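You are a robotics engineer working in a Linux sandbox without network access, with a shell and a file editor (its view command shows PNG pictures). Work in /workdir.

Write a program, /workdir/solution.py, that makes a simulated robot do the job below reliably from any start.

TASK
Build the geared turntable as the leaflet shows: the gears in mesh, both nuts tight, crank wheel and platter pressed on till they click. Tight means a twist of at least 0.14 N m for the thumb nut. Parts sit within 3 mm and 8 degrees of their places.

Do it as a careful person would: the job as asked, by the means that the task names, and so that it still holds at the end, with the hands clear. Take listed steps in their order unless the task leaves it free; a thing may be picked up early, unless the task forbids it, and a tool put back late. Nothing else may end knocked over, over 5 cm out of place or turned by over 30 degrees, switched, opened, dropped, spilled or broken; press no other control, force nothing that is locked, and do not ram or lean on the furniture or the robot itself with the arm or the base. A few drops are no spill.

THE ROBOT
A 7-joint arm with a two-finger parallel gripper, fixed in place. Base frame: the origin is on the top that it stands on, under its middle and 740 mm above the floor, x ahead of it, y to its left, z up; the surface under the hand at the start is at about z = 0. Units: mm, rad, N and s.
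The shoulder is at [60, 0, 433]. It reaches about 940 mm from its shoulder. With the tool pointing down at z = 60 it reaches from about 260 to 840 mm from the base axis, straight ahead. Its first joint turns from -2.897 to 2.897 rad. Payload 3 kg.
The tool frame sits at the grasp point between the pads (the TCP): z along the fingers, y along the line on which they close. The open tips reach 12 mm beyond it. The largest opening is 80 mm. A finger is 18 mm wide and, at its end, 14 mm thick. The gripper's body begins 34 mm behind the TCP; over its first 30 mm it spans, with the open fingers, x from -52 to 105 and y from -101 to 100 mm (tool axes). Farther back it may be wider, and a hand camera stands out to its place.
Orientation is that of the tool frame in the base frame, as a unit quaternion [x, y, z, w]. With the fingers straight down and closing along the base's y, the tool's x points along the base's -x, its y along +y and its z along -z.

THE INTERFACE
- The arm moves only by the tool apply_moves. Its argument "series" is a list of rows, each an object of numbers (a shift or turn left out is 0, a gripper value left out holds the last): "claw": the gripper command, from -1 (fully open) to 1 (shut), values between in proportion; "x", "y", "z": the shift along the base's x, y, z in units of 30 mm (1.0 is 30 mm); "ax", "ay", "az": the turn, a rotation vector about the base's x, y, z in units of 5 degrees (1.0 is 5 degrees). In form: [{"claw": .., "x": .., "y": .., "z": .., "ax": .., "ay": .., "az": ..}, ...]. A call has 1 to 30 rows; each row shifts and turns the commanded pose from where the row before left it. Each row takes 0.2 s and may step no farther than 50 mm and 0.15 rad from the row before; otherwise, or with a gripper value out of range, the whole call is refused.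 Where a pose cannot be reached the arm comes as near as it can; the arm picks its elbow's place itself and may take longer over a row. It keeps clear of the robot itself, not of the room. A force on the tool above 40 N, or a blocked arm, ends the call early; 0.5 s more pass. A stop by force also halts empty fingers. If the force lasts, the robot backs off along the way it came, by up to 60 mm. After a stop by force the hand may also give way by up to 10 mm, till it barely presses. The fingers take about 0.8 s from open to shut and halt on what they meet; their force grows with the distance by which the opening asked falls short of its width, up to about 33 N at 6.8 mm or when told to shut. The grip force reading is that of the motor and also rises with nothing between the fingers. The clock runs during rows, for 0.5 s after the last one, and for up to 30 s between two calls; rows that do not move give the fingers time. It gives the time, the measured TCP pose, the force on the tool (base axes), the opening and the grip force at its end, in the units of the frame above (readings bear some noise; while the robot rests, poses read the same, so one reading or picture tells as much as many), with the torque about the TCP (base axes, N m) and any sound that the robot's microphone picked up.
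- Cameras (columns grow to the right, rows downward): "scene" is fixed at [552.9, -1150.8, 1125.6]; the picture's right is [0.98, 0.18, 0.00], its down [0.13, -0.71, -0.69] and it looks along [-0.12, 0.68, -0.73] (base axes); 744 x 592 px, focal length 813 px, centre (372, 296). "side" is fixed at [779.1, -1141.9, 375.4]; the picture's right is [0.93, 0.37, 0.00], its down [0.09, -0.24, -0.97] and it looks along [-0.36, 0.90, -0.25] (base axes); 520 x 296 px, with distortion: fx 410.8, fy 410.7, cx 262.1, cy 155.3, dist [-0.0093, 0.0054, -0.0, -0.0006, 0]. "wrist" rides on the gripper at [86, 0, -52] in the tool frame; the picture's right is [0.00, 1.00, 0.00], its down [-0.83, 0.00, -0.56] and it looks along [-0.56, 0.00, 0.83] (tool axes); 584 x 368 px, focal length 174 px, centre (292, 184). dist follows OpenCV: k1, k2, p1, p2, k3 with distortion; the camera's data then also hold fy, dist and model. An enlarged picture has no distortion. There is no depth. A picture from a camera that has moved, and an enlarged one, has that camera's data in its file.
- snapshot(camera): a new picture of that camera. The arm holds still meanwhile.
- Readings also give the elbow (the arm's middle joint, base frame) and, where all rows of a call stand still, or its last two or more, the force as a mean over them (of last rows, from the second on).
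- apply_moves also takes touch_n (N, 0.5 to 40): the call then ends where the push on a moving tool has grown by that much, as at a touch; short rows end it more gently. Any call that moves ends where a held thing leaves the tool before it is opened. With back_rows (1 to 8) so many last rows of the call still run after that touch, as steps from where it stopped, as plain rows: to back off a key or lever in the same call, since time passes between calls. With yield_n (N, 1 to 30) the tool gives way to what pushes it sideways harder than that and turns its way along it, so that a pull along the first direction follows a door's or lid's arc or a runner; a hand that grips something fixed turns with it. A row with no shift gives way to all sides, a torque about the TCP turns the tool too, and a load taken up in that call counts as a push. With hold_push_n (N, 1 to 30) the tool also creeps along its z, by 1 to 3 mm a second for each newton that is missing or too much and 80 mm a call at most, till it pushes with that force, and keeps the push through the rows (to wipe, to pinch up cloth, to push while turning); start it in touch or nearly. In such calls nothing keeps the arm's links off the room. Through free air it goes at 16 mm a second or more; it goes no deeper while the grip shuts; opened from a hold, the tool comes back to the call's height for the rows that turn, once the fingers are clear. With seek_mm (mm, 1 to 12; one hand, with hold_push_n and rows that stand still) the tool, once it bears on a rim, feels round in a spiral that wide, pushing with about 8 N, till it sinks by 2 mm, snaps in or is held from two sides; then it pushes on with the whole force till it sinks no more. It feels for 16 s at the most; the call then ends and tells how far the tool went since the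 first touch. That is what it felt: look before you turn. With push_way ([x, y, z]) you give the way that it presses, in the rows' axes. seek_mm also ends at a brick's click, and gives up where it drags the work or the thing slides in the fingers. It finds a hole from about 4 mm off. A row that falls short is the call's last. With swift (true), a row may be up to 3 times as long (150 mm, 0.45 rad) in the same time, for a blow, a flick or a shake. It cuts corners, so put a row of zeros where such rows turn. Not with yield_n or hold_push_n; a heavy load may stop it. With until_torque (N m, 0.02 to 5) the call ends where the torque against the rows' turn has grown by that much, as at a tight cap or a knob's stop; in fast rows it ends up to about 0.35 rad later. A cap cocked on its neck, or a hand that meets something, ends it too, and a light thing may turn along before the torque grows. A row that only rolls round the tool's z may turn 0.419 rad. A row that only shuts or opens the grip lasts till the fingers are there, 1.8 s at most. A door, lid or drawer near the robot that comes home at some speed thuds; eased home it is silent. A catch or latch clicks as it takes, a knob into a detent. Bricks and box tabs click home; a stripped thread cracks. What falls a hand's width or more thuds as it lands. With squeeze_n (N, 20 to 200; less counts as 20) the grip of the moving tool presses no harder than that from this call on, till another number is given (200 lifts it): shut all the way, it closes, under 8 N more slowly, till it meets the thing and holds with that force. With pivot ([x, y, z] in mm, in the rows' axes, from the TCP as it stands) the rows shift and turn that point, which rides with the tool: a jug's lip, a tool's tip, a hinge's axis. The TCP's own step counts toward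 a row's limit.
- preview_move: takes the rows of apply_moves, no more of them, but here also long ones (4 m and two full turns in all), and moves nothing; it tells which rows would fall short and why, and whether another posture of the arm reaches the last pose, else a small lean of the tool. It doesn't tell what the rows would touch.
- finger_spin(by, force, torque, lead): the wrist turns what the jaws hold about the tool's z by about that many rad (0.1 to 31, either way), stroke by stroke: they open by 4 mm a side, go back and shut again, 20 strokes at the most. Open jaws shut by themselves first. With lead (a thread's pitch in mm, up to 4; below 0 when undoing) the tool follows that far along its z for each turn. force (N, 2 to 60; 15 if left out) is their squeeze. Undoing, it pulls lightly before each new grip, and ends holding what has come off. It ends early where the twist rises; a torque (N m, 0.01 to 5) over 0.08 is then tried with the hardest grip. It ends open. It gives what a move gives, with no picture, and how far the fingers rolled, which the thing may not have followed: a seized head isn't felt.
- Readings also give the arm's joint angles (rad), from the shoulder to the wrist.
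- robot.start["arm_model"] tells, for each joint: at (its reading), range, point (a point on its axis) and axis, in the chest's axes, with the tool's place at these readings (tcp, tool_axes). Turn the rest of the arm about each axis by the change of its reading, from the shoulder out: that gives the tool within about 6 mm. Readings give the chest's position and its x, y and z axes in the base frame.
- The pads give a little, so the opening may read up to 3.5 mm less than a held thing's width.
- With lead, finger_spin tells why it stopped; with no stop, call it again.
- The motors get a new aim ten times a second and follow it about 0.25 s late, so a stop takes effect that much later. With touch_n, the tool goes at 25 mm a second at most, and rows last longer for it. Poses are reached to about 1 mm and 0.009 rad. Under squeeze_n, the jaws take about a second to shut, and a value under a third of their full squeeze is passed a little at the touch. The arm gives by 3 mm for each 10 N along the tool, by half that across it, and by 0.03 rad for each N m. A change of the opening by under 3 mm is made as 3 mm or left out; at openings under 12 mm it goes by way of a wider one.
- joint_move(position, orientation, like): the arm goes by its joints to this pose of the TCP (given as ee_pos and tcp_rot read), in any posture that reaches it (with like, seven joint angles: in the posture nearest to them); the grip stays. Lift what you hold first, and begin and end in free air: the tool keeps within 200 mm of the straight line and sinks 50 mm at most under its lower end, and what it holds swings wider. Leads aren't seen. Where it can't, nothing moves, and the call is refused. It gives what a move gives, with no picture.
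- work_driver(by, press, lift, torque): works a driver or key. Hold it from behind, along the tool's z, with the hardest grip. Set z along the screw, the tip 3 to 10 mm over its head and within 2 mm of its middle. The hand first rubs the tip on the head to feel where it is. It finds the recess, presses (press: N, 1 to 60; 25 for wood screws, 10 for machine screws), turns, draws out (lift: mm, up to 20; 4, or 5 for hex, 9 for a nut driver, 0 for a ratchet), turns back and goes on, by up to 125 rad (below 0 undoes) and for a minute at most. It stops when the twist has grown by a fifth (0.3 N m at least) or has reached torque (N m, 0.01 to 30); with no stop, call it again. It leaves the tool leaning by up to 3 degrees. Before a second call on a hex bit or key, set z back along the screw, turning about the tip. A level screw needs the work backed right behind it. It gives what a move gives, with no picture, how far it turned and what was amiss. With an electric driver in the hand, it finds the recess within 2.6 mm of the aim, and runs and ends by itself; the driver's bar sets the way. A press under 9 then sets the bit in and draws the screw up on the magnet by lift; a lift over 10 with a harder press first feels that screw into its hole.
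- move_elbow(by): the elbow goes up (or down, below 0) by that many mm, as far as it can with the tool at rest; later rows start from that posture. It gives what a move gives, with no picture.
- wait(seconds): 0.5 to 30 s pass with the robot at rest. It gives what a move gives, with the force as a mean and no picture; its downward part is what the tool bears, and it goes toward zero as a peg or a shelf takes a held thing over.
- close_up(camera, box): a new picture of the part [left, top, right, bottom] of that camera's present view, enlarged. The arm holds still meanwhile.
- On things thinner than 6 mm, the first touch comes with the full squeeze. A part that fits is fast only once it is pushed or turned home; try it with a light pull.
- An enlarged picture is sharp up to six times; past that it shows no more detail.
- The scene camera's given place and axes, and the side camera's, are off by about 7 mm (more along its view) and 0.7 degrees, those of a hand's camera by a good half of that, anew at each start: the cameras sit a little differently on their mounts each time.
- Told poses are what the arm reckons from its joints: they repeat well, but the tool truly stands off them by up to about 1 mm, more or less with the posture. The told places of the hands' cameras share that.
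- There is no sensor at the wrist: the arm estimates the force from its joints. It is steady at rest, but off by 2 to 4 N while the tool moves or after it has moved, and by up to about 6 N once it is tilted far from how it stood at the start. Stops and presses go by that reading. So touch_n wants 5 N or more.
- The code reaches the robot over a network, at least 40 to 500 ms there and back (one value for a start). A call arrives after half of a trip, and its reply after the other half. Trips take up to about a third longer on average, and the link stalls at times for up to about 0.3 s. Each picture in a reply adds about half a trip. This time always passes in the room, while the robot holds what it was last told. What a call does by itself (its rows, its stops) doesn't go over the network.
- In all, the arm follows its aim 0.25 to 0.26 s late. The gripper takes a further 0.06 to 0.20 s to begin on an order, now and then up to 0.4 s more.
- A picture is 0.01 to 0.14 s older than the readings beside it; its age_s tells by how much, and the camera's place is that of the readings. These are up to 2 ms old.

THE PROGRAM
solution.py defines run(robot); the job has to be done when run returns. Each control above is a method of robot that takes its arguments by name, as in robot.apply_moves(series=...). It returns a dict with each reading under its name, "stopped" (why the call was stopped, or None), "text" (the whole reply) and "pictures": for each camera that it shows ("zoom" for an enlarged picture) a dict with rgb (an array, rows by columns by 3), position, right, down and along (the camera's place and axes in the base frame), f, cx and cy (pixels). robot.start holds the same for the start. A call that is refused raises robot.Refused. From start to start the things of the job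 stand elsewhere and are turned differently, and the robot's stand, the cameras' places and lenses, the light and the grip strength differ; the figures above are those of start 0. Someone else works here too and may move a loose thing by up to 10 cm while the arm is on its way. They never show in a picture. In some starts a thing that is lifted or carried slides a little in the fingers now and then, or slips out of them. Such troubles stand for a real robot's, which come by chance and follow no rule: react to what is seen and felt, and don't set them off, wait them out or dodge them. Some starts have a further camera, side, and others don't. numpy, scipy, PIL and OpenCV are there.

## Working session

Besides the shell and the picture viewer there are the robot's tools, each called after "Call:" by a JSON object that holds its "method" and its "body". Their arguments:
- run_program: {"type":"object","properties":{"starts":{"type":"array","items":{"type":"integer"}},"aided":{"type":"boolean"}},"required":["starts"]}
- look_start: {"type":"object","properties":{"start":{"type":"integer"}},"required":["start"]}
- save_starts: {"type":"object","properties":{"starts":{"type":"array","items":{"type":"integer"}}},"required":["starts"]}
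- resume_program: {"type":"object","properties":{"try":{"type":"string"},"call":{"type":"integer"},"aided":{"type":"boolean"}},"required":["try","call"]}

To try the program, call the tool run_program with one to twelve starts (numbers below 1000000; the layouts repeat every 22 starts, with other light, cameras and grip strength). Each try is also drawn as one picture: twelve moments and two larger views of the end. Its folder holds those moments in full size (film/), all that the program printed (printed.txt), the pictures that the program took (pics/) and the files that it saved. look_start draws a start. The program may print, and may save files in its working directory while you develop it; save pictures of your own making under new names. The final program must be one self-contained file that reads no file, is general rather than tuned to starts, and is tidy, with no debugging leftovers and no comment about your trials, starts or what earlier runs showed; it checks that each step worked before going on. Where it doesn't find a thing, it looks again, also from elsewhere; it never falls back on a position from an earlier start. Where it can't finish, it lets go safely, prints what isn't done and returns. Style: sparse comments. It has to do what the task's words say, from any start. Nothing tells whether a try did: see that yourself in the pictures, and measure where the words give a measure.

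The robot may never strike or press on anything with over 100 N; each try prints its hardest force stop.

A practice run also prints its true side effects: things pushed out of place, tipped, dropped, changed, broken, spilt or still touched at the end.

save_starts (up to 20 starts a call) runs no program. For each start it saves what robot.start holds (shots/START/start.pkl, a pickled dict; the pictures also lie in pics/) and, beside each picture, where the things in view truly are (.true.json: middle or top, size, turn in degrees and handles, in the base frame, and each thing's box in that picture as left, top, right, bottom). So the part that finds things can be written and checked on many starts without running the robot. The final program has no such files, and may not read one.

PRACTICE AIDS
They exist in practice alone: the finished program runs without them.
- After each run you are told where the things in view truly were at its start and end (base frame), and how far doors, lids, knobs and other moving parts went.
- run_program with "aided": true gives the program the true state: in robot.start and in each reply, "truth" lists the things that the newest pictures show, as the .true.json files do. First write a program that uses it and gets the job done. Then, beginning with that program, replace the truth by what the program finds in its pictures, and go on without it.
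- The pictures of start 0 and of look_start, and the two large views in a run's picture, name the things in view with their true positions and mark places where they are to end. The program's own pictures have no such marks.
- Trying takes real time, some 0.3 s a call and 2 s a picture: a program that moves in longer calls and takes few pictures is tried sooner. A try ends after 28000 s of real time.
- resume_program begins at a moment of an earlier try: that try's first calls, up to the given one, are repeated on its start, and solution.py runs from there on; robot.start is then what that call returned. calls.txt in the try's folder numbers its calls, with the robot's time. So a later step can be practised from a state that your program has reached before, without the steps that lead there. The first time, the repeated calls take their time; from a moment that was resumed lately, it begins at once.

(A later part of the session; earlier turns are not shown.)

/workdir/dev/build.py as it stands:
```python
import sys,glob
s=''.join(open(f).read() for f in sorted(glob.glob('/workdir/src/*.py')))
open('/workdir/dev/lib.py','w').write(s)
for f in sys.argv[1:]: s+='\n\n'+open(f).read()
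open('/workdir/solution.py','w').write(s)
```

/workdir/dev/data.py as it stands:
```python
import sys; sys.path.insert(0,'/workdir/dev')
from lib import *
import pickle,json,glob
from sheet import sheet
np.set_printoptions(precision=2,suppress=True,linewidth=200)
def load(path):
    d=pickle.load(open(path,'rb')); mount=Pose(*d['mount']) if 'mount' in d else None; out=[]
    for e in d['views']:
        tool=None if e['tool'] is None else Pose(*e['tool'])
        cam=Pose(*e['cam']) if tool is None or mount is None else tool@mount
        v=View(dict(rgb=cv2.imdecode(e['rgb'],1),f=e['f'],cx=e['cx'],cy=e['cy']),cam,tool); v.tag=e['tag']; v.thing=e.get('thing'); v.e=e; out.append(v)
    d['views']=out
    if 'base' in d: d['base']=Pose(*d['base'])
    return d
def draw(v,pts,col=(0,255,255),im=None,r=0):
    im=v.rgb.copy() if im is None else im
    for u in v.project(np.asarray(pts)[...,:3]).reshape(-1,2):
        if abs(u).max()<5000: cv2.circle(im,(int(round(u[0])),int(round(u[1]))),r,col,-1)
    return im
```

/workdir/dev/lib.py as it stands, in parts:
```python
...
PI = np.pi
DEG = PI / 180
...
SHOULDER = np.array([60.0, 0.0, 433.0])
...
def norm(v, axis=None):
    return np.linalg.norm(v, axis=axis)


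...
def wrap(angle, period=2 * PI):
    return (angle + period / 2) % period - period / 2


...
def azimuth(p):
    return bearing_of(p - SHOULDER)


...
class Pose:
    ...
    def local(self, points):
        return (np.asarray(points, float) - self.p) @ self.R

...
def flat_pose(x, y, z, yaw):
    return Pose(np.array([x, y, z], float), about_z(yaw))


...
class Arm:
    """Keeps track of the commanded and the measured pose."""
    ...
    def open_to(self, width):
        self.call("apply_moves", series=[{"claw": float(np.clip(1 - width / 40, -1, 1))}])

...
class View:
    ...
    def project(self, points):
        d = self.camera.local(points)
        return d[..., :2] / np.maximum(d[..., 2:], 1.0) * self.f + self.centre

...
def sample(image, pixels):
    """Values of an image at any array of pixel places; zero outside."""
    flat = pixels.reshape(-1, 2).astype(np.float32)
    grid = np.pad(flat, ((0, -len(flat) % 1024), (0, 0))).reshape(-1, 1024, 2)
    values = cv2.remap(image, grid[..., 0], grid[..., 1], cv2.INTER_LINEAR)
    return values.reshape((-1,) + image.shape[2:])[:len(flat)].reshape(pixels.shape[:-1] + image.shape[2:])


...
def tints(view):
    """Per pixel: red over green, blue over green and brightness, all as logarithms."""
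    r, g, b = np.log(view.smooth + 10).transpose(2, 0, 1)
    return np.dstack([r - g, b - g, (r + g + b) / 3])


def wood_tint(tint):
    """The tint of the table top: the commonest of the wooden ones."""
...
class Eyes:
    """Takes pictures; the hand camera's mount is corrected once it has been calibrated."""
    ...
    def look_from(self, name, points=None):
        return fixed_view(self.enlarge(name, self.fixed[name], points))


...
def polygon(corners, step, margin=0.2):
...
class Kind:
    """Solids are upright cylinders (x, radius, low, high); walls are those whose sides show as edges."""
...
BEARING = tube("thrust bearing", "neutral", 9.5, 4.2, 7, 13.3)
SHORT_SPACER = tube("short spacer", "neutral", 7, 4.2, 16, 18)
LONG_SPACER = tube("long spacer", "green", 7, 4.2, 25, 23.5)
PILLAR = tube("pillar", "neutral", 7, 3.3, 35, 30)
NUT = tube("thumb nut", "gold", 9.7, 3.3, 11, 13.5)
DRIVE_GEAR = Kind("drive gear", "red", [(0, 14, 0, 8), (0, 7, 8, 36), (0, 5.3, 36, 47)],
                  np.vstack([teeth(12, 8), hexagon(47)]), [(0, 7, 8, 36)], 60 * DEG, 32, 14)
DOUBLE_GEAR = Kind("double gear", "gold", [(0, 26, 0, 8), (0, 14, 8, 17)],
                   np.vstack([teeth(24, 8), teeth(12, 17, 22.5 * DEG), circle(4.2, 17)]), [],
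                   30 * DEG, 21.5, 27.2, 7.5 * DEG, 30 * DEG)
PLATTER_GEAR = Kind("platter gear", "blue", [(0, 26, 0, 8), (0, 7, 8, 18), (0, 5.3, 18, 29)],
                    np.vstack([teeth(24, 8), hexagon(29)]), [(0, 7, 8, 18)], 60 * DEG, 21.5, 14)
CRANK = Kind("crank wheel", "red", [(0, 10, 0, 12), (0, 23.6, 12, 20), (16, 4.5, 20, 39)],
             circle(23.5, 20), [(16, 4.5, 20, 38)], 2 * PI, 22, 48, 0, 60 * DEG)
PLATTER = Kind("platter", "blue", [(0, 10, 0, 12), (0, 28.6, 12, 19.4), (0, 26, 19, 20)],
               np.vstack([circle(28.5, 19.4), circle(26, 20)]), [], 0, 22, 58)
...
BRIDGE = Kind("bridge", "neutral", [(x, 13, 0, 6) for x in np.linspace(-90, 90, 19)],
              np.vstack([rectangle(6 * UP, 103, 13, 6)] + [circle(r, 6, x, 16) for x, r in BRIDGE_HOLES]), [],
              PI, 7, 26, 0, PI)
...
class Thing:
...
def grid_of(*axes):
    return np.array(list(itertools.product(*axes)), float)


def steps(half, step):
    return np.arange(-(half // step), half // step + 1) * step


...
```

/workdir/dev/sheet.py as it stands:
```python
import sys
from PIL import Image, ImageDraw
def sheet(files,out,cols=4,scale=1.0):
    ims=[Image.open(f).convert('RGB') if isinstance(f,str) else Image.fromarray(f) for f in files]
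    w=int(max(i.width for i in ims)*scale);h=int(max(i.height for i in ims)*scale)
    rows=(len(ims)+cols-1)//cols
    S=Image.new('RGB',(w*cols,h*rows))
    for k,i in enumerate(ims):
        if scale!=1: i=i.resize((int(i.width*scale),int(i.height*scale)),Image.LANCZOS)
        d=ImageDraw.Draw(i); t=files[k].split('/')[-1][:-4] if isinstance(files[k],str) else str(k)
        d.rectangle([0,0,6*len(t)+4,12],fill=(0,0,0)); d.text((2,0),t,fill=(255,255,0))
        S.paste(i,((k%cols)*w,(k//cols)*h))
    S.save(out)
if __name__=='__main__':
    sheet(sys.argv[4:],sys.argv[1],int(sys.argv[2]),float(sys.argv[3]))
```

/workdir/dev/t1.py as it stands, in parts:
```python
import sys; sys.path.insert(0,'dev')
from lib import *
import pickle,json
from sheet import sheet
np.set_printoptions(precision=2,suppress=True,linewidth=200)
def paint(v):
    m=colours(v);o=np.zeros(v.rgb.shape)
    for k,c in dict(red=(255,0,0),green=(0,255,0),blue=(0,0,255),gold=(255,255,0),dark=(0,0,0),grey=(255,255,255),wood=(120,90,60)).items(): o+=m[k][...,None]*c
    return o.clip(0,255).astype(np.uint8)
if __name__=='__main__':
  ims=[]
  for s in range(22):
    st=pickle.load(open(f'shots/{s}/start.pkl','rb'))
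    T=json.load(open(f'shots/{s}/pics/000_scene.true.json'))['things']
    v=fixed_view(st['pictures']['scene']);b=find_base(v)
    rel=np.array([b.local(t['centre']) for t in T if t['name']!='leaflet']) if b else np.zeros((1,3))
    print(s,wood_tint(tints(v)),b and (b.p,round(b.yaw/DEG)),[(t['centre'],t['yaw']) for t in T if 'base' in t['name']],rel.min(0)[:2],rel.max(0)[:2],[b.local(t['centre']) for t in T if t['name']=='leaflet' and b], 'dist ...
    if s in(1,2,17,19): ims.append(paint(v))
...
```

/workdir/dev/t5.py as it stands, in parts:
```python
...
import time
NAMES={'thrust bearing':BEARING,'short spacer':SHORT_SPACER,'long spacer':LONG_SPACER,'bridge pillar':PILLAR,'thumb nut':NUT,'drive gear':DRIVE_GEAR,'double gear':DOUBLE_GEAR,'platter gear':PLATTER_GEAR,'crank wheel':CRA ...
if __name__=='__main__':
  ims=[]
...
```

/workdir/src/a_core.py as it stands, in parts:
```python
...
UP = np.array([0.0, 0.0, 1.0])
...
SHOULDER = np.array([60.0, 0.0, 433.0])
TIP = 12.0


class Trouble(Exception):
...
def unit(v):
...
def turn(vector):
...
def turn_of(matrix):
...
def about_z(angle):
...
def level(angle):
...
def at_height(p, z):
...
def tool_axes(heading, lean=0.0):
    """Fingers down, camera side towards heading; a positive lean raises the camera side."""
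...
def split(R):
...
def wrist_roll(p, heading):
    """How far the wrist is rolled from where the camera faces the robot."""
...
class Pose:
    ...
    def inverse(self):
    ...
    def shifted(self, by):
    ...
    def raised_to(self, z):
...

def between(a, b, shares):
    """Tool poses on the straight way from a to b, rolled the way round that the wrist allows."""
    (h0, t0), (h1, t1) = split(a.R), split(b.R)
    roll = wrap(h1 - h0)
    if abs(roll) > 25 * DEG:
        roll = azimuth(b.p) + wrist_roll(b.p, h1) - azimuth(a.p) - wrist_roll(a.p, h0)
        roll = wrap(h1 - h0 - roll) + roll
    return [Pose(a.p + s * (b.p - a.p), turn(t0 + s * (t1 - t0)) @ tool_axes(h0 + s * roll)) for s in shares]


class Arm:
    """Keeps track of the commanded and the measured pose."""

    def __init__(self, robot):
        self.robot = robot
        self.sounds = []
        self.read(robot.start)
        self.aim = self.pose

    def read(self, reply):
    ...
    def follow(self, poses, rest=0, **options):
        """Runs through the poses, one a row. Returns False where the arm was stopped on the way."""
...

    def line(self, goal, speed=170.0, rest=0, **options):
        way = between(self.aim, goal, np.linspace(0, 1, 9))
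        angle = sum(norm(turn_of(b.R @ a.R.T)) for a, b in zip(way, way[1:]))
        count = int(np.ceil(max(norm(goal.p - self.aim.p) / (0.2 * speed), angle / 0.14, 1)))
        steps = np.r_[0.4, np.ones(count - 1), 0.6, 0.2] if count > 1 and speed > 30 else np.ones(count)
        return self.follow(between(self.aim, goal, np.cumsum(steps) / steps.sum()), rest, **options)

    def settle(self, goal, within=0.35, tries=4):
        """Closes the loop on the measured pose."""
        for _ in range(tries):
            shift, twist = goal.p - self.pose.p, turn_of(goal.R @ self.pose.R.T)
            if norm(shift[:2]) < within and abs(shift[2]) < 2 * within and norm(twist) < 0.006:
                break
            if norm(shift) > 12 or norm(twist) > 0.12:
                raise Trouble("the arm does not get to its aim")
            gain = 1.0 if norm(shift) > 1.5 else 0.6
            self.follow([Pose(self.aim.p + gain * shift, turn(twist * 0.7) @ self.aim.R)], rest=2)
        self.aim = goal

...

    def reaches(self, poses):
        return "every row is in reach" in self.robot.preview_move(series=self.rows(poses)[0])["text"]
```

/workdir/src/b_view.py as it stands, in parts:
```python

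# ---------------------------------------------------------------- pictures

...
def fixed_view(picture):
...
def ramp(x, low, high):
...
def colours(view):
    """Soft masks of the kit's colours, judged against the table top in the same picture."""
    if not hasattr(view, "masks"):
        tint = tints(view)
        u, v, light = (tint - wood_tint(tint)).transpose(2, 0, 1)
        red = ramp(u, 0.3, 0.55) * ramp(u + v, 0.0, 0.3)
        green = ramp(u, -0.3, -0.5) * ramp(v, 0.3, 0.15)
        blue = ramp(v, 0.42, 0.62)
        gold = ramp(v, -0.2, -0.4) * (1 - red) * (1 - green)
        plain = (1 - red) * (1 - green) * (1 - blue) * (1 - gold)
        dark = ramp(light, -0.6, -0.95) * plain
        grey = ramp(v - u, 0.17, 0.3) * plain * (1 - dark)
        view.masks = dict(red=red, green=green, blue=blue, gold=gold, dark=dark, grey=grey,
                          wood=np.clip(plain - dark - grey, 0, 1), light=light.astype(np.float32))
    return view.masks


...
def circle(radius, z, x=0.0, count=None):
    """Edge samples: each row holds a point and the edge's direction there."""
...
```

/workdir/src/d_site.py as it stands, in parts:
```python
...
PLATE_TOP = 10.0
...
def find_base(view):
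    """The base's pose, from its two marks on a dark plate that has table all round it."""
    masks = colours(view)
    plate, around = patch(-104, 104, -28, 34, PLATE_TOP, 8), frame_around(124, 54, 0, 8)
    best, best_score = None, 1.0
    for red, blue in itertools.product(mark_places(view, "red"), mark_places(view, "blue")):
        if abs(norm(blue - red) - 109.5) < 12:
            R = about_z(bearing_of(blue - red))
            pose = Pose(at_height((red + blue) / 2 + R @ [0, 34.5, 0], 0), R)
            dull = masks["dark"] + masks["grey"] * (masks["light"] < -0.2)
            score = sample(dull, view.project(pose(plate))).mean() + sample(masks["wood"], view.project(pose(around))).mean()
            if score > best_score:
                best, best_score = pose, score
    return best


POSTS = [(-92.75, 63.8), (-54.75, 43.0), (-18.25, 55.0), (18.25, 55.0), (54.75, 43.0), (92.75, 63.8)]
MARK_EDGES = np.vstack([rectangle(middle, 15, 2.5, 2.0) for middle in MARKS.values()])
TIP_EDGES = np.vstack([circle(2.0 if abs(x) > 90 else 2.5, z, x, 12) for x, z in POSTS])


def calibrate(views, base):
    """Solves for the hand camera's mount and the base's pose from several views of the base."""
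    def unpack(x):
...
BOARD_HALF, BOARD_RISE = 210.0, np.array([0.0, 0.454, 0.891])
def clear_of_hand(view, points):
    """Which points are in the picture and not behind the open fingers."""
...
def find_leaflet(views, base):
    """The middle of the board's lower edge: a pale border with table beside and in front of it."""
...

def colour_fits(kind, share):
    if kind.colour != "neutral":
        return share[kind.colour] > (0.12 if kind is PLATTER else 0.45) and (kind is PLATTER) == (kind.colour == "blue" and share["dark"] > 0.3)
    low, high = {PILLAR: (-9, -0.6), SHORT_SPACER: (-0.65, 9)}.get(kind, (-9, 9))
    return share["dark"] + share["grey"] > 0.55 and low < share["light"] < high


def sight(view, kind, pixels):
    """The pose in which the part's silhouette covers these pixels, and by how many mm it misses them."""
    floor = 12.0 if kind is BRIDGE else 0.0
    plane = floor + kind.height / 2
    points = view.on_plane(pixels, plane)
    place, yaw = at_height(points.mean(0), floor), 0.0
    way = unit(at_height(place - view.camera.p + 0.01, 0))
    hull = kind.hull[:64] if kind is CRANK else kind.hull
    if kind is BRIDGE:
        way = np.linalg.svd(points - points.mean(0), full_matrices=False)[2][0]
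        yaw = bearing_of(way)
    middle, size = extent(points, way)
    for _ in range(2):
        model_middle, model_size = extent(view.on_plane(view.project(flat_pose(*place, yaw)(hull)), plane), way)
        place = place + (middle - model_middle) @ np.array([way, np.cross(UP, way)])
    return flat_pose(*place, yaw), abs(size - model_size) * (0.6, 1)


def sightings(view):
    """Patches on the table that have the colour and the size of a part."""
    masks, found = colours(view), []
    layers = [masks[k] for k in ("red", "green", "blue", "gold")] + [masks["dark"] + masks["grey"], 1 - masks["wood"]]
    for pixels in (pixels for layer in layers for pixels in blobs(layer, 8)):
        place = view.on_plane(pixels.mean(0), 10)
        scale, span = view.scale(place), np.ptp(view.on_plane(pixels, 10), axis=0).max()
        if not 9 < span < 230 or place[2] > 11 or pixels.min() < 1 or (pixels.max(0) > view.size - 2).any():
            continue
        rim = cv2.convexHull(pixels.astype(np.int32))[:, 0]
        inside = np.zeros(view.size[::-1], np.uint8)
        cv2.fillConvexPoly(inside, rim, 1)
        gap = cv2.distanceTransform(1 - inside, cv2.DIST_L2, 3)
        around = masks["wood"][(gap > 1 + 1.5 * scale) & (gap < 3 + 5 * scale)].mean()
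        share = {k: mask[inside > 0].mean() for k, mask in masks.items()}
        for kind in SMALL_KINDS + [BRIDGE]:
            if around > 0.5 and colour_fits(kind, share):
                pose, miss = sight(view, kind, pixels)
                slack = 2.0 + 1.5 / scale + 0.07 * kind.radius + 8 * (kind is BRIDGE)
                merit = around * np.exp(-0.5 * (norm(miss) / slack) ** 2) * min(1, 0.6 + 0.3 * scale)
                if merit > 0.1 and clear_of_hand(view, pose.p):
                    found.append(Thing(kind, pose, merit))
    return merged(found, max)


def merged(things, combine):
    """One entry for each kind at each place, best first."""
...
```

```bash
cd /workdir && cat > dev/t7.py <<'E'
from data import *
from t1 import paint
ims=[]
for s,idx in ((2,(0,1,5)),(17,(0,1,2))):
    d=load(f'runs/010_start{s}/data.pkl')
    C=[v for v in d['views'] if v.tag=='cell']
    for i in idx: ims+= [np.vstack([C[i].rgb,paint(C[i])])]
sheet(ims,'pics/a.png',6,0.5)
d=load(f'runs/010_start2/data.pkl')
v=[v for v in d['views'] if v.tag=='base'][0]; t=tints(v)-wood_tint(tints(v))
for T in d['truth']:
    if T['name'] in('crank wheel','drive gear','thumb nut','double gear'):
        p=np.array(T['centre'],float);p[2]=T['foot_top_z'][1] if T['name']!='crank wheel' else 20
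        print(T['name'],sample(t,v.project(p+[[6,0,0],[-3,3,0]])))
E
python3 dev/t7.py
```

```text
drive gear [[ 0.69 -0.01 -0.69]
 [ 0.26  0.05 -0.12]]
double gear [[0. 0. 0.]
 [0. 0. 0.]]
double gear [[ 0.02 -0.42  0.07]
 [ 0.11 -0.52 -0.81]]
thumb nut [[0. 0. 0.]
 [0. 0. 0.]]
thumb nut [[ 0.09 -0.62 -0.11]
 [ 0.    0.    0.  ]]
crank wheel [[ 0.44  0.22 -0.15]
 [ 0.48  0.22 -0.17]]
```

View /workdir/pics/a.png

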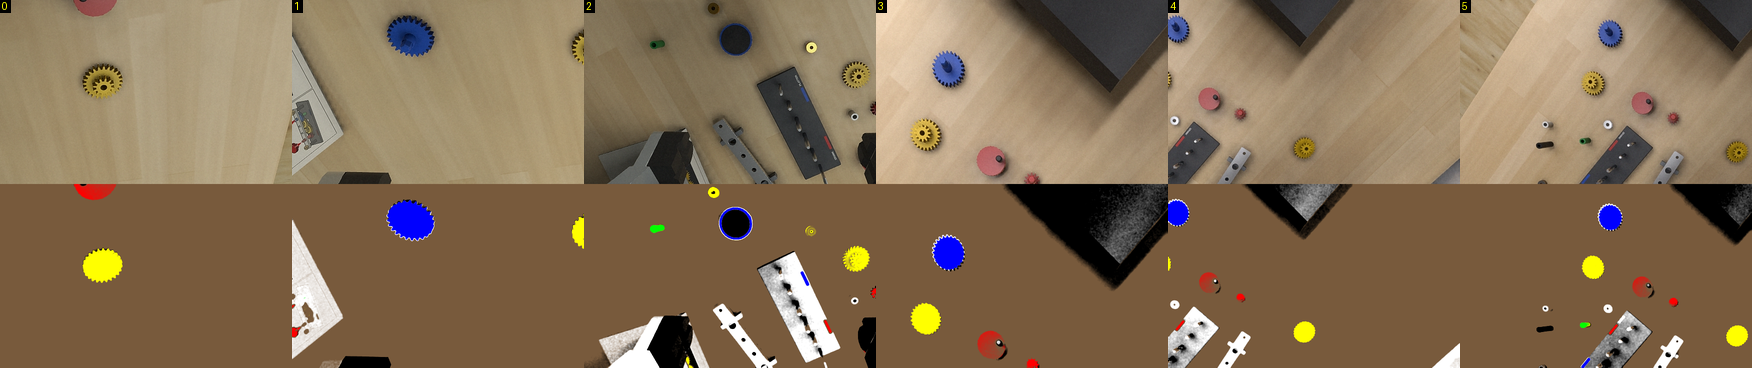

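```bash
cd /workdir && cat > dev/t8.py <<'E'
from data import *
for s in range(22):
    T={}
    for f in glob.glob(f'shots/{s}/pics/000_*.true.json'):
        for t in json.load(open(f))['things']: T[(t['name'],tuple(t['centre']))]=t
    T=list(T.values())
    R=sorted((round(norm(np.array(t['centre'][:2])-SHOULDER[:2])),t['name'][:9]) for t in T if t['name'] not in('leaflet','parts rest'))
    L=[t for t in T if t['name']=='leaflet'];B=[t for t in T if t['name']=='gear bridge'];P=[t for t in T if 'base' in t['name']]
    x=''
    if L and B:
        l=flat_pose(*L[0]['centre'][:2],0,L[0]['yaw']*DEG); q=l.local(B[0]['centre']); x=(round(q[0]),round(-q[1]-96),round(wrap((B[0]['yaw']-L[0]['yaw'])*DEG,PI)/DEG))
    b=P and (round(norm(np.array(P[0]['centre'][:2])-SHOULDER[:2])),round(wrap(P[0]['yaw']*DEG-azimuth(np.array(P[0]['centre'])))/DEG))
    print(s,len(T),[r for r in R if r[0]<262],[r for r in R if r[0]>770],'bridge',x,'base',b)
E
python3 dev/t8.py
```

```text
0 16 [] [(829, 'platter')] bridge (120, 76, 16) base []
1 16 [(212, 'platter g')] [(778, 'bridge pi'), (787, 'thrust be'), (829, 'platter')] bridge  base (494, -22)
2 16 [(230, 'thrust be')] [] bridge  base []
3 16 [(196, 'double ge'), (209, 'drive gea')] [(779, 'short spa'), (786, 'long spac'), (834, 'platter')] bridge  base (494, -22)
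4 16 [(197, 'crank whe')] [] bridge  base []
5 16 [(248, 'crank whe')] [(829, 'thumb nut')] bridge  base (459, -16)
6 16 [(219, 'drive gea')] [(830, 'bridge pi')] bridge  base (541, -25)
7 16 [(252, 'platter')] [(777, 'crank whe'), (797, 'double ge')] bridge  base (519, 167)
8 15 [] [(827, 'drive gea'), (848, 'crank whe')] bridge  base []
9 16 [(214, 'short spa'), (222, 'long spac'), (225, 'bridge pi')] [(796, 'crank whe'), (799, 'platter g')] bridge  base (519, 161)
10 16 [] [(792, 'thumb nut'), (813, 'thrust be')] bridge (33, 62, -4) base []
11 16 [(199, 'double ge'), (255, 'drive gea')] [] bridge  base (453, -31)
12 16 [] [(789, 'thrust be'), (792, 'bridge pi')] bridge (-19, 106, 5) base []
13 16 [(164, 'double ge'), (203, 'double ge')] [(794, 'platter')] bridge  base (430, -25)
14 16 [(228, 'double ge'), (244, 'platter g')] [(793, 'platter')] bridge  base (494, -22)
15 16 [(202, 'platter g')] [(772, 'thrust be'), (784, 'bridge pi')] bridge (224, 107, -5) base []
16 16 [] [(795, 'platter'), (837, 'bridge pi')] bridge  base []
17 16 [(200, 'platter g')] [(802, 'thumb nut')] bridge  base (475, -22)
18 16 [] [(772, 'long spac'), (774, 'bridge pi')] bridge  base []
19 16 [(255, 'double ge')] [(771, 'thumb nut'), (831, 'platter')] bridge (26, 104, 11) base []
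20 16 [(202, 'double ge')] [(798, 'thumb nut')] bridge (101, 68, 0) base []
21 16 [(204, 'crank whe')] [] bridge  base []
```

```bash
cd /workdir && python3 - <<'E'
s=open('src/a_core.py').read()
old=s[s.index("def between("):s.index("class Arm:")]
new='''def outward(p):
    return level(azimuth(p))


def wrist_centre(pose):
    z = pose.R[:, 2]
    return pose.p - 210 * z - 88 * unit(outward(pose.p) - z * (z @ outward(pose.p)))


def stretch(pose):
    """The distance from the shoulder to the wrist, which the elbow's range bounds."""
    return norm(wrist_centre(pose) - SHOULDER)


def within_reach(pose):
    """The pose, pushed away from the robot as far as the folded elbow needs."""
    while stretch(pose) < LEAST_STRETCH:
        pose = pose.shifted(outward(pose.p) * 0.5)
    return pose


def between(a, b, shares):
    """Tool poses on the way from a to b: round the robot, and rolled the way that the wrist allows."""
    (h0, t0), (h1, t1) = split(a.R), split(b.R)
    sweep = wrap(azimuth(b.p) - azimuth(a.p))
    roll = wrap(h1 - h0)
    if abs(roll) > 25 * DEG or abs(sweep) > 10 * DEG:
        roll = sweep + wrist_roll(b.p, h1) - wrist_roll(a.p, h0)
    end, t1 = SHOULDER + about_z(-sweep) @ (b.p - SHOULDER), about_z(-sweep) @ t1
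    return [within_reach(Pose(SHOULDER + about_z(s * sweep) @ (a.p + s * (end - a.p) - SHOULDER),
                              turn(about_z(s * sweep) @ (t0 + s * (t1 - t0))) @ tool_axes(h0 + s * roll)))
            for s in shares]


'''
s=s.replace(old,new).replace("TIP = 12.0\n","TIP = 12.0\nLEAST_STRETCH, MOST_STRETCH = 216.0, 716.0\n")
old=s[s.index("    def line("):s.index("    def settle(")]
new='''    def line(self, goal, speed=170.0, rest=0, **options):
        way = between(self.aim, goal, np.linspace(0, 1, 13))
        need = max(max(norm(b.p - a.p) / (0.2 * speed), norm(turn_of(b.R @ a.R.T)) / 0.135) for a, b in zip(way, way[1:]))
        count = max(1, int(np.ceil(12 * need)))
        paces = np.r_[0.4, np.ones(count - 1), 0.6, 0.2] if count > 1 and speed > 30 else np.ones(count)
        return self.follow(between(self.aim, goal, np.cumsum(paces) / paces.sum()), rest, **options)

'''
s=s.replace(old,new)
old=s[s.index("    def reaches("):]
new='''    def reaches(self, goals):
        poses = [pose for a, b in zip([self.aim] + goals, goals) for pose in between(a, b, np.arange(1, 6) / 5)]
        try:
            return "every row is in reach" in self.robot.preview_move(series=self.rows(poses)[0])["text"]
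        except self.robot.Refused:
            return False
'''
s=s.replace(old,new)
open('src/a_core.py','w').write(s)

s=open('src/b_view.py').read()
s=s.replace("red = ramp(u, 0.3, 0.55) * ramp(u + v, 0.0, 0.3)","red = ramp(u, 0.14, 0.3) * ramp(u + v, 0.08, 0.28)").replace("gold = ramp(v, -0.2, -0.4)","gold = ramp(v, -0.16, -0.32)")
open('src/b_view.py','w').write(s)

s=open('src/d_site.py').read()
old=s[s.index("def colour_fits("):s.index("def sight(view")]
new='''def colour_fits(kind, share):
    if kind is PLATTER:
        return share["blue"] > 0.08 and share["neutral"] > 0.25
    return share[kind.colour] > 0.35


'''
s=s.replace(old,new)
s=s.replace('''    layers = [masks[k] for k in ("red", "green", "blue", "gold")] + [masks["dark"] + masks["grey"], 1 - masks["wood"]]''','''    layers = [masks[k] for k in ("red", "green", "blue", "gold", "neutral")] + [1 - masks["wood"]]''')
s=s.replace('''                slack = 2.0 + 1.5 / scale + 0.07 * kind.radius + 8 * (kind is BRIDGE)
                merit = around * np.exp(-0.5 * (norm(miss) / slack) ** 2) * min(1, 0.6 + 0.3 * scale)
                if merit > 0.1 and clear_of_hand(view, pose.p):''','''                slack = 3.0 + 1.5 / scale + 0.12 * kind.radius + 6 * (kind is BRIDGE)
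                merit = around * np.exp(-0.5 * (norm(miss) / slack) ** 2)
                if merit > 0.07 and clear_of_hand(view, pose.p):''')
old=s[s.index("    return merged(found, max)"):]
s=s.replace(old,"    return sorted(found, key=lambda thing: -thing.merit)\n")
s=s.replace('''dull = masks["dark"] + masks["grey"] * (masks["light"] < -0.2)
            score = sample(dull, view''','''score = sample(masks["neutral"], view''')
s=s.replace('''TIP_EDGES = np.vstack([circle(2.0 if abs(x) > 90 else 2.5, z, x, 12) for x, z in POSTS])
''','''TIP_EDGES = np.vstack([circle(2.0 if abs(x) > 90 else 2.5, z, x, 12) for x, z in POSTS])
BASE = Kind("base", "neutral",
            [(x, 3 if abs(x) > 90 else 4, PLATE_TOP, z) for x, z in POSTS] + [(x, 42, 0, PLATE_TOP) for x in steps(75, 25)],
            np.vstack([MARK_EDGES, TIP_EDGES]), [], 2 * PI)
''')
open('src/d_site.py','w').write(s)
s=open('src/b_view.py').read()
s=s.replace("""        view.masks = dict(red=red, green=green, blue=blue, gold=gold, dark=dark, grey=grey,
                          wood=np.clip(plain - dark - grey, 0, 1), light=light.astype(np.float32))""","""        view.masks = dict(red=red, green=green, blue=blue, gold=gold, neutral=neutral, wood=plain - neutral)""")
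s=s.replace("""        dark = ramp(light, -0.6, -0.95) * plain
        grey = ramp(v - u, 0.17, 0.3) * plain * (1 - dark)
""","""        neutral = plain * np.maximum(ramp(light, -0.6, -0.95), ramp(v - u, 0.17, 0.3))
""")
open('src/b_view.py','w').write(s)
E
sed -i 's/dark=(0,0,0),grey=(255,255,255)/neutral=(255,255,255)/' dev/t1.py
cat > src/e_plan.py <<'E'


# ---------------------------------------------------------------- keeping clear

def slab(xs, ys, zs, pad=0.0):
    return np.array([(x, y, z, pad) for x in xs for y in ys for z in zs], float)


BODY = np.vstack([slab(np.linspace(-33, 33, 7), np.linspace(-101, 101, 19), [-34]),
                  slab(np.linspace(-52, 105, 15), np.linspace(-40, 40, 8), [-34]),
                  slab([-35, 0, 35], [-103, 103], [-55, -80, -110]),
                  slab([-55, 115], [-45, 0, 45], [-55, -80, -110]),
                  slab([0], [0], [-130, -170, -210], 65)])


def finger_points(width):
    rows = []
    for z in (12, 6, 0, -8, -16, -25):
        back = (TIP - z) / 46
        across = width / 2 + np.array([0, 0.5, 1]) * (14 + 14 * back)
        rows.append(slab(np.array([-1, 0, 1]) * (9 + 4.5 * back), np.r_[across, -across], [z]))
    return np.vstack(rows)


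def arm_points(pose):
    """The gripper's body, the wrist and the forearm as points with a padding each."""
    wrist = wrist_centre(pose)
    forearm = wrist + np.array([0, 70, 140, 210])[:, None] * unit(SHOULDER + 120 * UP - wrist)
    return np.vstack([np.c_[pose(BODY[:, :3]), BODY[:, 3]], np.c_[forearm, np.full(4, 65)]])


class Room:
    """What is known to stand on the table."""

    def __init__(self):
        self.base = self.leaflet = self.rest = None
        self.loose, self.built = [], []

    def things(self, *but):
        return [t for t in [self.base, self.rest] + self.built + self.loose if t and t not in but]

    def distance(self, points, but=()):
        x, y, z = points.T
        nearest = np.max([x - 152, abs(y) - 260, z - 105], 0)
        if self.leaflet:
            x, y, z = self.leaflet.local(points).T
            board = np.max([abs(x) - BOARD_HALF, z * BOARD_RISE[1] - y * BOARD_RISE[2], y - 195, z - 265], 0)
            nearest = np.minimum(nearest, board - 6)
        for thing in self.things(*but):
            close = norm(points - thing.middle, axis=1) < thing.kind.radius + thing.kind.height + 90
            nearest[close] = np.minimum(nearest[close], thing.distance(points[close]))
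        return nearest

    def clearance(self, poses, width, target=None, held=None):
        """The least gap on the way; the fingers and what they hold may be close to the target."""
        arm = np.vstack([arm_points(pose) for pose in poses])
        ends = finger_points(width)[:, :3]
        if held:
            ends = np.vstack([ends, held.pose(held.kind.hull)])
        gaps = np.minimum(self.distance(arm[:, :3]), arm[:, 2]) - arm[:, 3] - 2
        return min(gaps.min(), self.distance(np.vstack([pose(ends) for pose in poses]), [target]).min())


REST = Kind("rest", "neutral", [(x, 26, 0, 12) for x in (-54, 54)], np.zeros((0, 6)), [])
STANDOFF = 78.0


def backed(pose, by):
    return within_reach(pose.shifted(-by * pose.R[:, 2]))


def rolls_well(pose):
    return -103 * DEG < wrist_roll(pose.p, split(pose.R)[0]) < 193 * DEG


def grasp_pose(thing, heading, lean, slide=0.0):
    """The tool with its lowest corner where the fingertips belong; slide shifts it towards the camera side."""
    kind, R = thing.kind, tool_axes(heading, lean)
    corner = -np.clip(lean / (20 * DEG), -1, 1) * (5 if kind.radius < 12 else 3)
    anchor = np.array([corner, 0, TIP])
    lowest = thing.pose.p[2] + kind.grip_z - TIP + (9 - abs(corner)) * abs(np.sin(lean))
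    return Pose(at_height(thing.pose.p + slide * level(heading), lowest) - R @ anchor, R)


def approach(grasp):
    return between(backed(grasp, STANDOFF), grasp, [0, 0.3, 0.5, 0.65, 0.8, 0.9, 1])


def opening_for(kind):
    return min(80.0, kind.grip_width + 13)


def grasps(room, thing, now):
    """Grasps that keep clear of everything, the plainest first."""
    kind, radial = thing.kind, azimuth(thing.pose.p)
    period = kind.grip_period or 15 * DEG
    first = thing.pose.yaw + kind.grip_turn if kind.grip_period else split(now.R)[0]
    found = []
    for heading, lean, slide in itertools.product(first + np.arange(0, 2 * PI - 0.01, period), steps(40, 5) * DEG,
                                                  (0, -6, 6) if kind.grip_width > 40 else (0,)):
        grasp = grasp_pose(thing, heading, lean, slide)
        if (lean == 0 or abs(np.cos(heading - radial)) > 0.45) and rolls_well(grasp) \
                and LEAST_STRETCH + 1 < stretch(grasp) < MOST_STRETCH:
            roll = wrist_roll(grasp.p, heading) - wrist_roll(now.p, split(now.R)[0])
            bent = norm(backed(grasp, STANDOFF).p - grasp([0, 0, -STANDOFF]))
            cost = (5 + abs(lean) / DEG / 4) * (lean != 0) + abs(slide) + abs(roll) + bent / 8 + max(0, stretch(grasp) - 708) / 2
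            found.append((cost, grasp))
    ranked = []
    for cost, grasp in sorted(found, key=lambda entry: entry[0]):
        while ranked and ranked[0][0] <= cost:
            yield ranked.pop(0)[1]
        held = Thing(kind, grasp.inverse() @ thing.pose)
        gap = min(room.clearance(approach(grasp), opening_for(kind), thing),
                  room.clearance(approach(grasp)[:-3], kind.grip_width, thing, held))
        if gap > 1.0:
            ranked = sorted(ranked + [(cost + 0.2 * max(0, 9 - gap) ** 2, grasp)], key=lambda entry: entry[0])
    yield from (grasp for _, grasp in ranked)
E
python3 dev/build.py
cat > dev/t9.py <<'E'
from data import *
from t5 import NAMES
import time
def room_of(s):
    st=pickle.load(open(f'shots/{s}/start.pkl','rb'));T={}
    for f in glob.glob(f'shots/{s}/pics/000_*.true.json'):
        for t in json.load(open(f))['things']: T[(t['name'],tuple(t['centre']))]=t
    R=Room();v=fixed_view(st['pictures']['scene']);b=find_base(v);L=find_leaflet([v],b)
    # correct the scene offset with the nearest parts
    S=sightings(v);off=[]
    for t in T.values():
        P=flat_pose(*t['centre'][:2],t['foot_top_z'][0],t['yaw']*DEG)
        if t['name'] in NAMES:
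            R.loose.append(Thing(NAMES[t['name']],P))
            m=[x for x in S if x.kind is NAMES[t['name']] and norm(x.pose.p-P.p)<35]
            if m and norm(P.p-b.p)<250: off.append(P.p-m[0].pose.p)
        if t['name']=='gear bridge': R.rest=Thing(REST,P.raised_to(0))
    off=np.median(off,0);R.base=Thing(BASE,b.shifted(off));R.leaflet=L and L.shifted(off)
    for t in T.values():
        if t['name']=='leaflet':
            P=flat_pose(*t['centre'][:2],0,t['yaw']*DEG);P=P.shifted(P.R@[0,-92,0]); R.err=L and (P.local(R.leaflet.p).round(),round(wrap(L.yaw-P.yaw)/DEG)); R.leaflet=P
    return R
ORDER=[BEARING,SHORT_SPACER,LONG_SPACER,DRIVE_GEAR,DOUBLE_GEAR,PLATTER_GEAR,PILLAR,BRIDGE,NUT,CRANK,PLATTER]
if __name__=='__main__':
  for s in range(22):
    R=room_of(s);out=[];t0=time.time()
    now=Pose(R.base.pose.p+[0,0,130],tool_axes(azimuth(R.base.pose.p)+PI))
    for t in sorted(R.loose,key=lambda t:ORDER.index(t.kind)):
        g=next(grasps(R,t,now),None);r=norm((t.pose.p-SHOULDER)[:2])
        if g is None: out.append(f'{t.kind.name} r{r:.0f} NONE')
        else:
            c=R.clearance(approach(g),opening_for(t.kind),t);lean=norm(split(g.R)[1])/DEG
            if lean>1 or c<6 or r<240: out.append(f'{t.kind.name[:9]} r{r:.0f} l{lean:.0f} h{wrist_roll(g.p,split(g.R)[0])/DEG:.0f} c{c:.0f}')
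        R.loose.remove(t)
    print(s,round(time.time()-t0,1),R.leaflet is not None,getattr(R,'err',''),'; '.join(out))
E
python3 dev/t9.py
```

```text
0 1.2 True (array([-9.,  2.,  0.]), 0) bridge r562 l30 h162 c4; platter r829 l25 h0 c9
1 1.9 True  thrust bearing r787 NONE; platter g r212 l0 h126 c16; pillar r778 l5 h-1 c25; bridge r520 l25 h144 c1; platter r829 l25 h-5 c9
2 1.3 True  thrust be r230 l0 h-3 c10; short spa r539 l0 h34 c3
3 1.6 True  short spa r779 l5 h14 c9; long spac r786 l10 h-7 c18; drive gea r209 l15 h10 c9; double ge r196 l20 h1 c7; pillar r687 l10 h24 c7; bridge r568 NONE; platter r834 l25 h3 c9
4 0.9 True  bridge r547 l15 h-31 c7; crank whe r197 l20 h14 c8
5 1.5 True  double gear r289 NONE; bridge r524 l0 h-16 c6; thumb nut r829 NONE
6 1.3 True  drive gea r219 l0 h117 c12; pillar r830 l25 h165 c20
7 2.4 True  double ge r797 l10 h3 c28; bridge r541 l25 h164 c5; thumb nut r265 NONE; crank whe r777 l5 h2 c15
8 1.3 True  short spa r526 l10 h-52 c9; drive gea r827 l20 h7 c16; bridge r529 NONE; crank wheel r848 NONE
9 2.5 True  short spa r214 l0 h119 c12; long spac r222 l0 h124 c20; platter g r799 l10 h-2 c22; pillar r225 l25 h132 c9; bridge r442 l15 h-8 c6; crank whe r796 l10 h-24 c13
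10 1.5 True (array([-5., -1.,  0.]), 0) thrust be r813 l25 h133 c1; long spac r581 l0 h-95 c5; pillar r642 l10 h4 c10; bridge r579 NONE; thumb nut r792 l10 h-2 c21
11 1.5 True  double ge r199 l0 h143 c22; bridge r520 l0 h-68 c6
12 2.0 True (array([10., -2.,  0.]), 1) thrust be r789 l10 h1 c28; long spac r605 l0 h15 c2; double gear r267 NONE; pillar r792 l10 h46 c10
13 1.4 True  double ge r164 l20 h170 c18; double ge r203 l0 h126 c9; platter g r344 l10 h32 c8; platter r794 l10 h-2 c27
14 2.0 True  double gear r228 NONE; platter r793 l10 h-7 c27
15 1.6 True (array([ 9., -5.,  0.]), 1) platter g r202 l0 h139 c24; pillar r784 l5 h6 c25; bridge r595 l30 h-34 c2
16 3.2 True  drive gea r308 l40 h4 c5; double gear r268 NONE; pillar r837 l30 h2 c8; bridge r568 l25 h-57 c4; platter r795 l10 h5 c27
17 1.3 True  platter g r200 l20 h-5 c13; bridge r493 l0 h-28 c5; thumb nut r802 l15 h2 c19
18 1.0 True  bridge r497 NONE
19 0.8 True (array([12., -1.,  0.]), -1) platter r831 l25 h-5 c9
20 1.7 True (array([-7.,  1.,  0.]), 0) double ge r202 l15 h146 c21; platter g r324 l10 h189 c14; bridge r563 NONE; thumb nut r798 l15 h-1 c19
21 2.5 True  bridge r513 NONE; thumb nut r589 l10 h143 c8; crank wheel r204 NONE
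```

```bash
cd /workdir && cat > dev/t10.py <<'E'
from t9 import *
def why(R,t,g):
    P=approach(g);arm=np.vstack([arm_points(p) for p in P]);n=len(arm)//len(P)
    gaps=np.minimum(R.distance(arm[:,:3]),arm[:,2])-arm[:,3]-2;i=gaps.argmin()
    F=np.vstack([p(finger_points(opening_for(t.kind))[:,:3]) for p in P]);f=R.distance(F,[t]);j=f.argmin()
    def who(p):
        c=[(x.distance(p),x.kind.name) for x in R.things()]
        return min(c)[1] if abs(min(c)[0]-R.distance(p[None])[0])<1e-6 else 'fix'
    return f'arm {gaps[i]:.0f} {BODY[i%n,:3].round() if i%n<len(BODY) else "fore"} {who(arm[i,:3])} | fing {f[j]:.0f} {who(F[j])}'
for s in range(22):
    R=room_of(s);now=Pose(R.base.pose.p+[0,0,130],tool_axes(azimuth(R.base.pose.p)+PI))
    for t in sorted(R.loose,key=lambda t:ORDER.index(t.kind)):
        if t.kind is BRIDGE:
            q=R.leaflet.local(t.pose.p);print(s,'bridge',q.round(),round(wrap(t.pose.yaw-R.leaflet.yaw,PI)/DEG),[round(R.clearance(approach(grasp_pose(t,t.pose.yaw+a,0)),39,t)) for a in(0,PI)],[round(wrist_roll(t.pose.p,t.pose.yaw+a)/DEG) for a in (0,PI)])
        elif next(grasps(R,t,now),None) is None:
            az=azimuth(t.pose.p);r=norm((t.pose.p-SHOULDER)[:2]);l=0 if r<770 else 15*DEG if r<800 else 30*DEG
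            print('   ',s,t.kind.name,t.pose.p,round(stretch(grasp_pose(t,az,l))),why(R,t,grasp_pose(t,az,l)))
        R.loose.remove(t)
E
python3 dev/t10.py
```

```text
0 bridge [120. -80.  12.] 16 [-8, -8] [162, -18]
    1 thrust bearing [ 822. -196.    0.] 690 arm -34 [  11. -101.  -34.] fix | fing -0 fix
1 bridge [ -10. -159.   12.] -3 [-1, -1] [144, -36]
2 bridge [110. -98.  12.] 16 [9, 9] [38, 218]
3 bridge [-98. -77.  12.] 4 [-7, -7] [153, -27]
4 bridge [ -0. -88.  12.] 11 [1, 1] [149, -31]
    5 double gear [164. 270.   0.] 285 arm -30 [-52. -29. -34.] fix | fing 5 fix
5 bridge [-11. -94.  12.] 14 [6, 6] [164, -16]
    5 thumb nut [828. 312.   0.] 704 arm -26 [ -35. -103.  -55.] fix | fing 21 fix
6 bridge [  36. -130.   12.] -23 [7, 7] [129, -51]
7 bridge [ 68. -81.  12.] -15 [-6, -6] [-16, 164]
    7 thumb nut [ 21. 262.   0.] 274 arm -57 [-52. -40. -34.] fix | fing -17 fix
8 bridge [ -44. -147.   12.] -2 [-4, -4] [18, 198]
    8 crank wheel [837. 340.   0.] 716 arm -2 [ -35.  103. -110.] fix | fing 38 fix
9 bridge [118. -87.  12.] 7 [1, 1] [-8, 172]
10 bridge [ 33. -66.  12.] -4 [-17, -17] [131, -49]
11 bridge [-124.  -95.   12.] -20 [6, 6] [112, -68]
    12 double gear [ 53. 267.   0.] 270 arm -48 [-52. -40. -34.] fix | fing -7 fix
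12 bridge [ -19. -110.   12.] 5 [11, 11] [175, -5]
13 bridge [  33. -105.   12.] -2 [19, 19] [139, -41]
    14 double gear [ 191. -186.    0.] 245 arm -51 [-33.  90. -34.] fix | fing -5 fix
14 bridge [ -28. -112.   12.] 30 [21, 21] [169, -11]
15 bridge [ 224. -111.   12.] -5 [-3, -3] [146, -34]
    16 double gear [-27. 254.   0.] 271 arm -52 [ -33. -101.  -34.] fix | fing -33 fix
16 bridge [119. -81.  12.] -13 [-6, -6] [123, -57]
17 bridge [-179.  -93.   12.] 3 [5, 5] [152, -28]
18 bridge [-183.  -76.   12.] -7 [-9, -9] [139, -41]
19 bridge [  26. -108.   12.] 11 [13, 13] [162, -18]
20 bridge [101. -72.  12.] 0 [-10, -10] [141, -39]
21 bridge [  62. -123.   12.] 1 [-4, -4] [141, -39]
    21 crank wheel [176. 168.   0.] 232 arm -51 [ -33. -101.  -34.] fix | fing -29 fix
```

```bash
cd /workdir && cat > dev/t4.py <<'E'
from data import *
ims=[]
c=np.array([(-200,-115,100),(143,-115,100),(143,220,100),(-200,220,100)],float)
for s in (7,12,16,21,14,13):
    st=pickle.load(open(f'shots/{s}/start.pkl','rb')); v=fixed_view(st['pictures']['scene']); im=draw(v,polygon(c,10,0),(255,0,255),r=1)
    u=v.project([80,50,60]);x=int(np.clip(u[0]-230,0,744-460));y=int(np.clip(u[1]-170,0,592-340));ims.append(im[y:y+340,x:x+460])
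sheet(ims,'pics/a.png',3,1.15)
E
python3 dev/t4.py
```

```text
(no output)
```

View /workdir/pics/a.png

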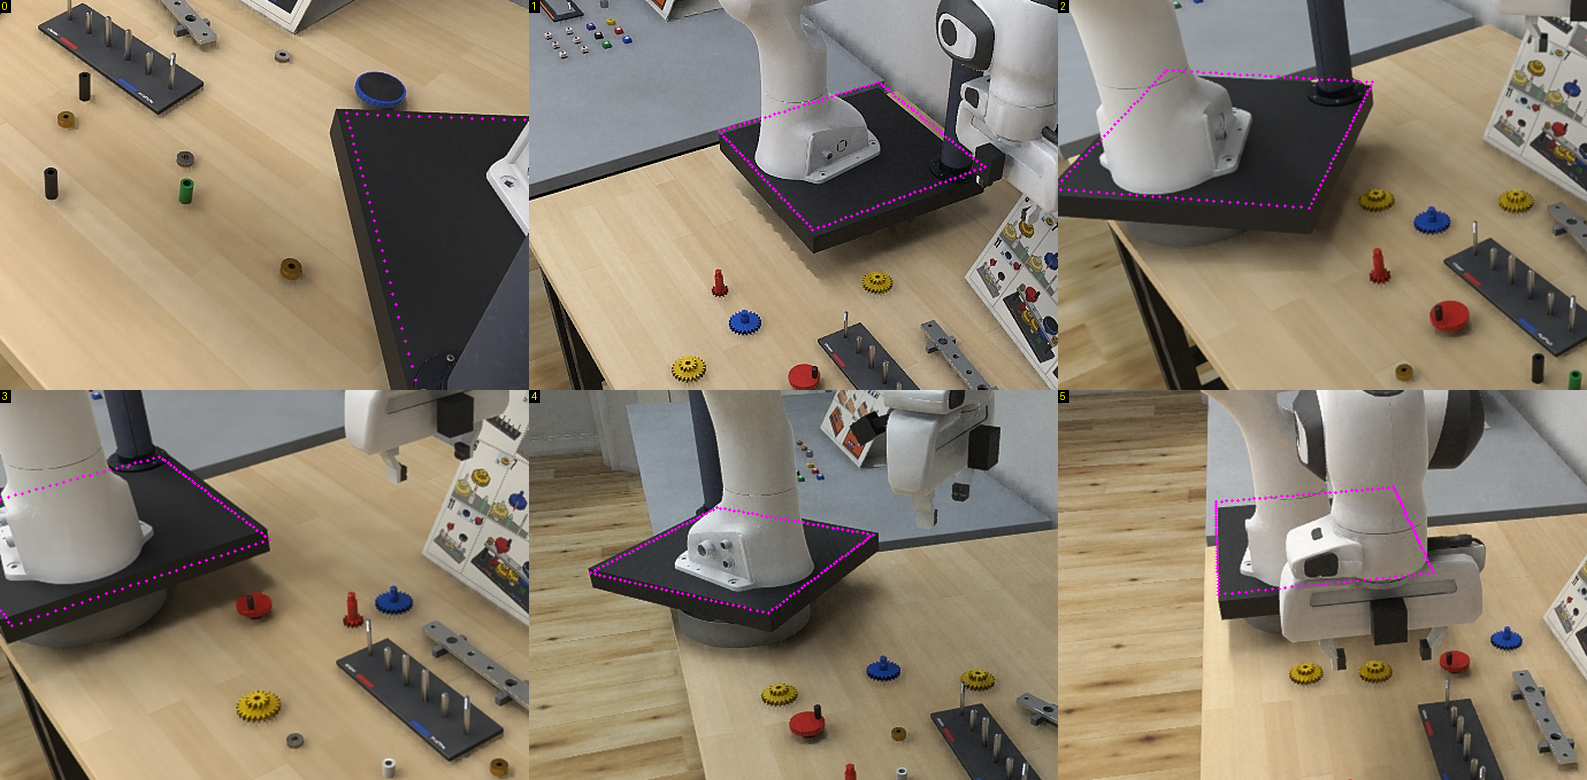

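```bash
cd /workdir && cat > dev/keep.py <<'E'
import pickle
SAVED=[]
np.set_printoptions(precision=2,suppress=True,linewidth=200)
def keep(tag,v,**k):
    SAVED.append(dict(tag=tag,rgb=cv2.imencode('.png',v.rgb)[1],f=v.f,cx=v.centre[0]+.5,cy=v.centre[1]+.5,tool=None if v.tool is None else (v.tool.p,v.tool.R),cam=(v.camera.p,v.camera.R),width=v.width,**k)); return v
E
cat > dev/exp2.py <<'E'
def run(robot):
    arm=Arm(robot);eyes=Eyes(robot,arm)
    p=np.array([450.,-200,330]);cam=eyes.fixed['scene'].camera.p
    arm.line(arm.pose.raised_to(340))
    ray=unit(p+[0,0,60]-cam);z=unit(-UP-ray*(ray@-UP))
    for k,(a,w) in enumerate(((1,80),(0,80),(2,30))):
        if a==1: y=ray;x=np.cross(y,z)
        else: x=-ray if a==0 else ray;y=np.cross(z,x)
        R=np.c_[x,y,z]
        if a==1 and not rolls_well(Pose(p,R)): R=np.c_[-x,-y,z]
        arm.open_to(w)
        print(arm.line(Pose(p,R),rest=3),arm.pose.p-p,turn_of(arm.pose.R@R.T),arm.reply['joint angles'])
        keep('side',eyes.look_from('scene',arm.pose(grid_of([-120,120],[-120,120],[20,-170]))),pose=(arm.pose.p,arm.pose.R))
    arm.line(Pose(np.array([400.,0,300]),tool_axes(0)))
    # how near the stand the controller lets the hand go
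    for name,q,h in(('front',[0,168.],0),('front0',[0,0.],0),('left',[-27.,0],PI/2),('left2',[60.,0],PI/2)):
        out=[]
        for lean in(0,-10,-20,-25,-30):
            lo,hi=130,420
            while hi-lo>2:
                m=(lo+hi)/2;g=Pose(np.array([m if h==0 else q[0],q[1] if h==0 else m,20]),tool_axes(h,lean*DEG))
                far=g.shifted(level(h)*120+UP*120)
                if arm.reaches([far,backed(g,78),g]): hi=m
                else: lo=m
            out.append(round(hi))
        print(name,out)
    g=Pose(np.array([160,168,20.]),tool_axes(0))
    print(robot.preview_move(series=arm.rows([g.shifted([150,0,150]),g.shifted([150,0,0]),g])[0])['text'])
    pickle.dump(dict(views=SAVED),open('data.pkl','wb'))
E
python3 dev/build.py dev/keep.py dev/exp2.py; sed -i "s/cam,tool); v.tag/cam,tool,e.get('width',80)); v.tag/" dev/data.py
```

```text
(no output)
```

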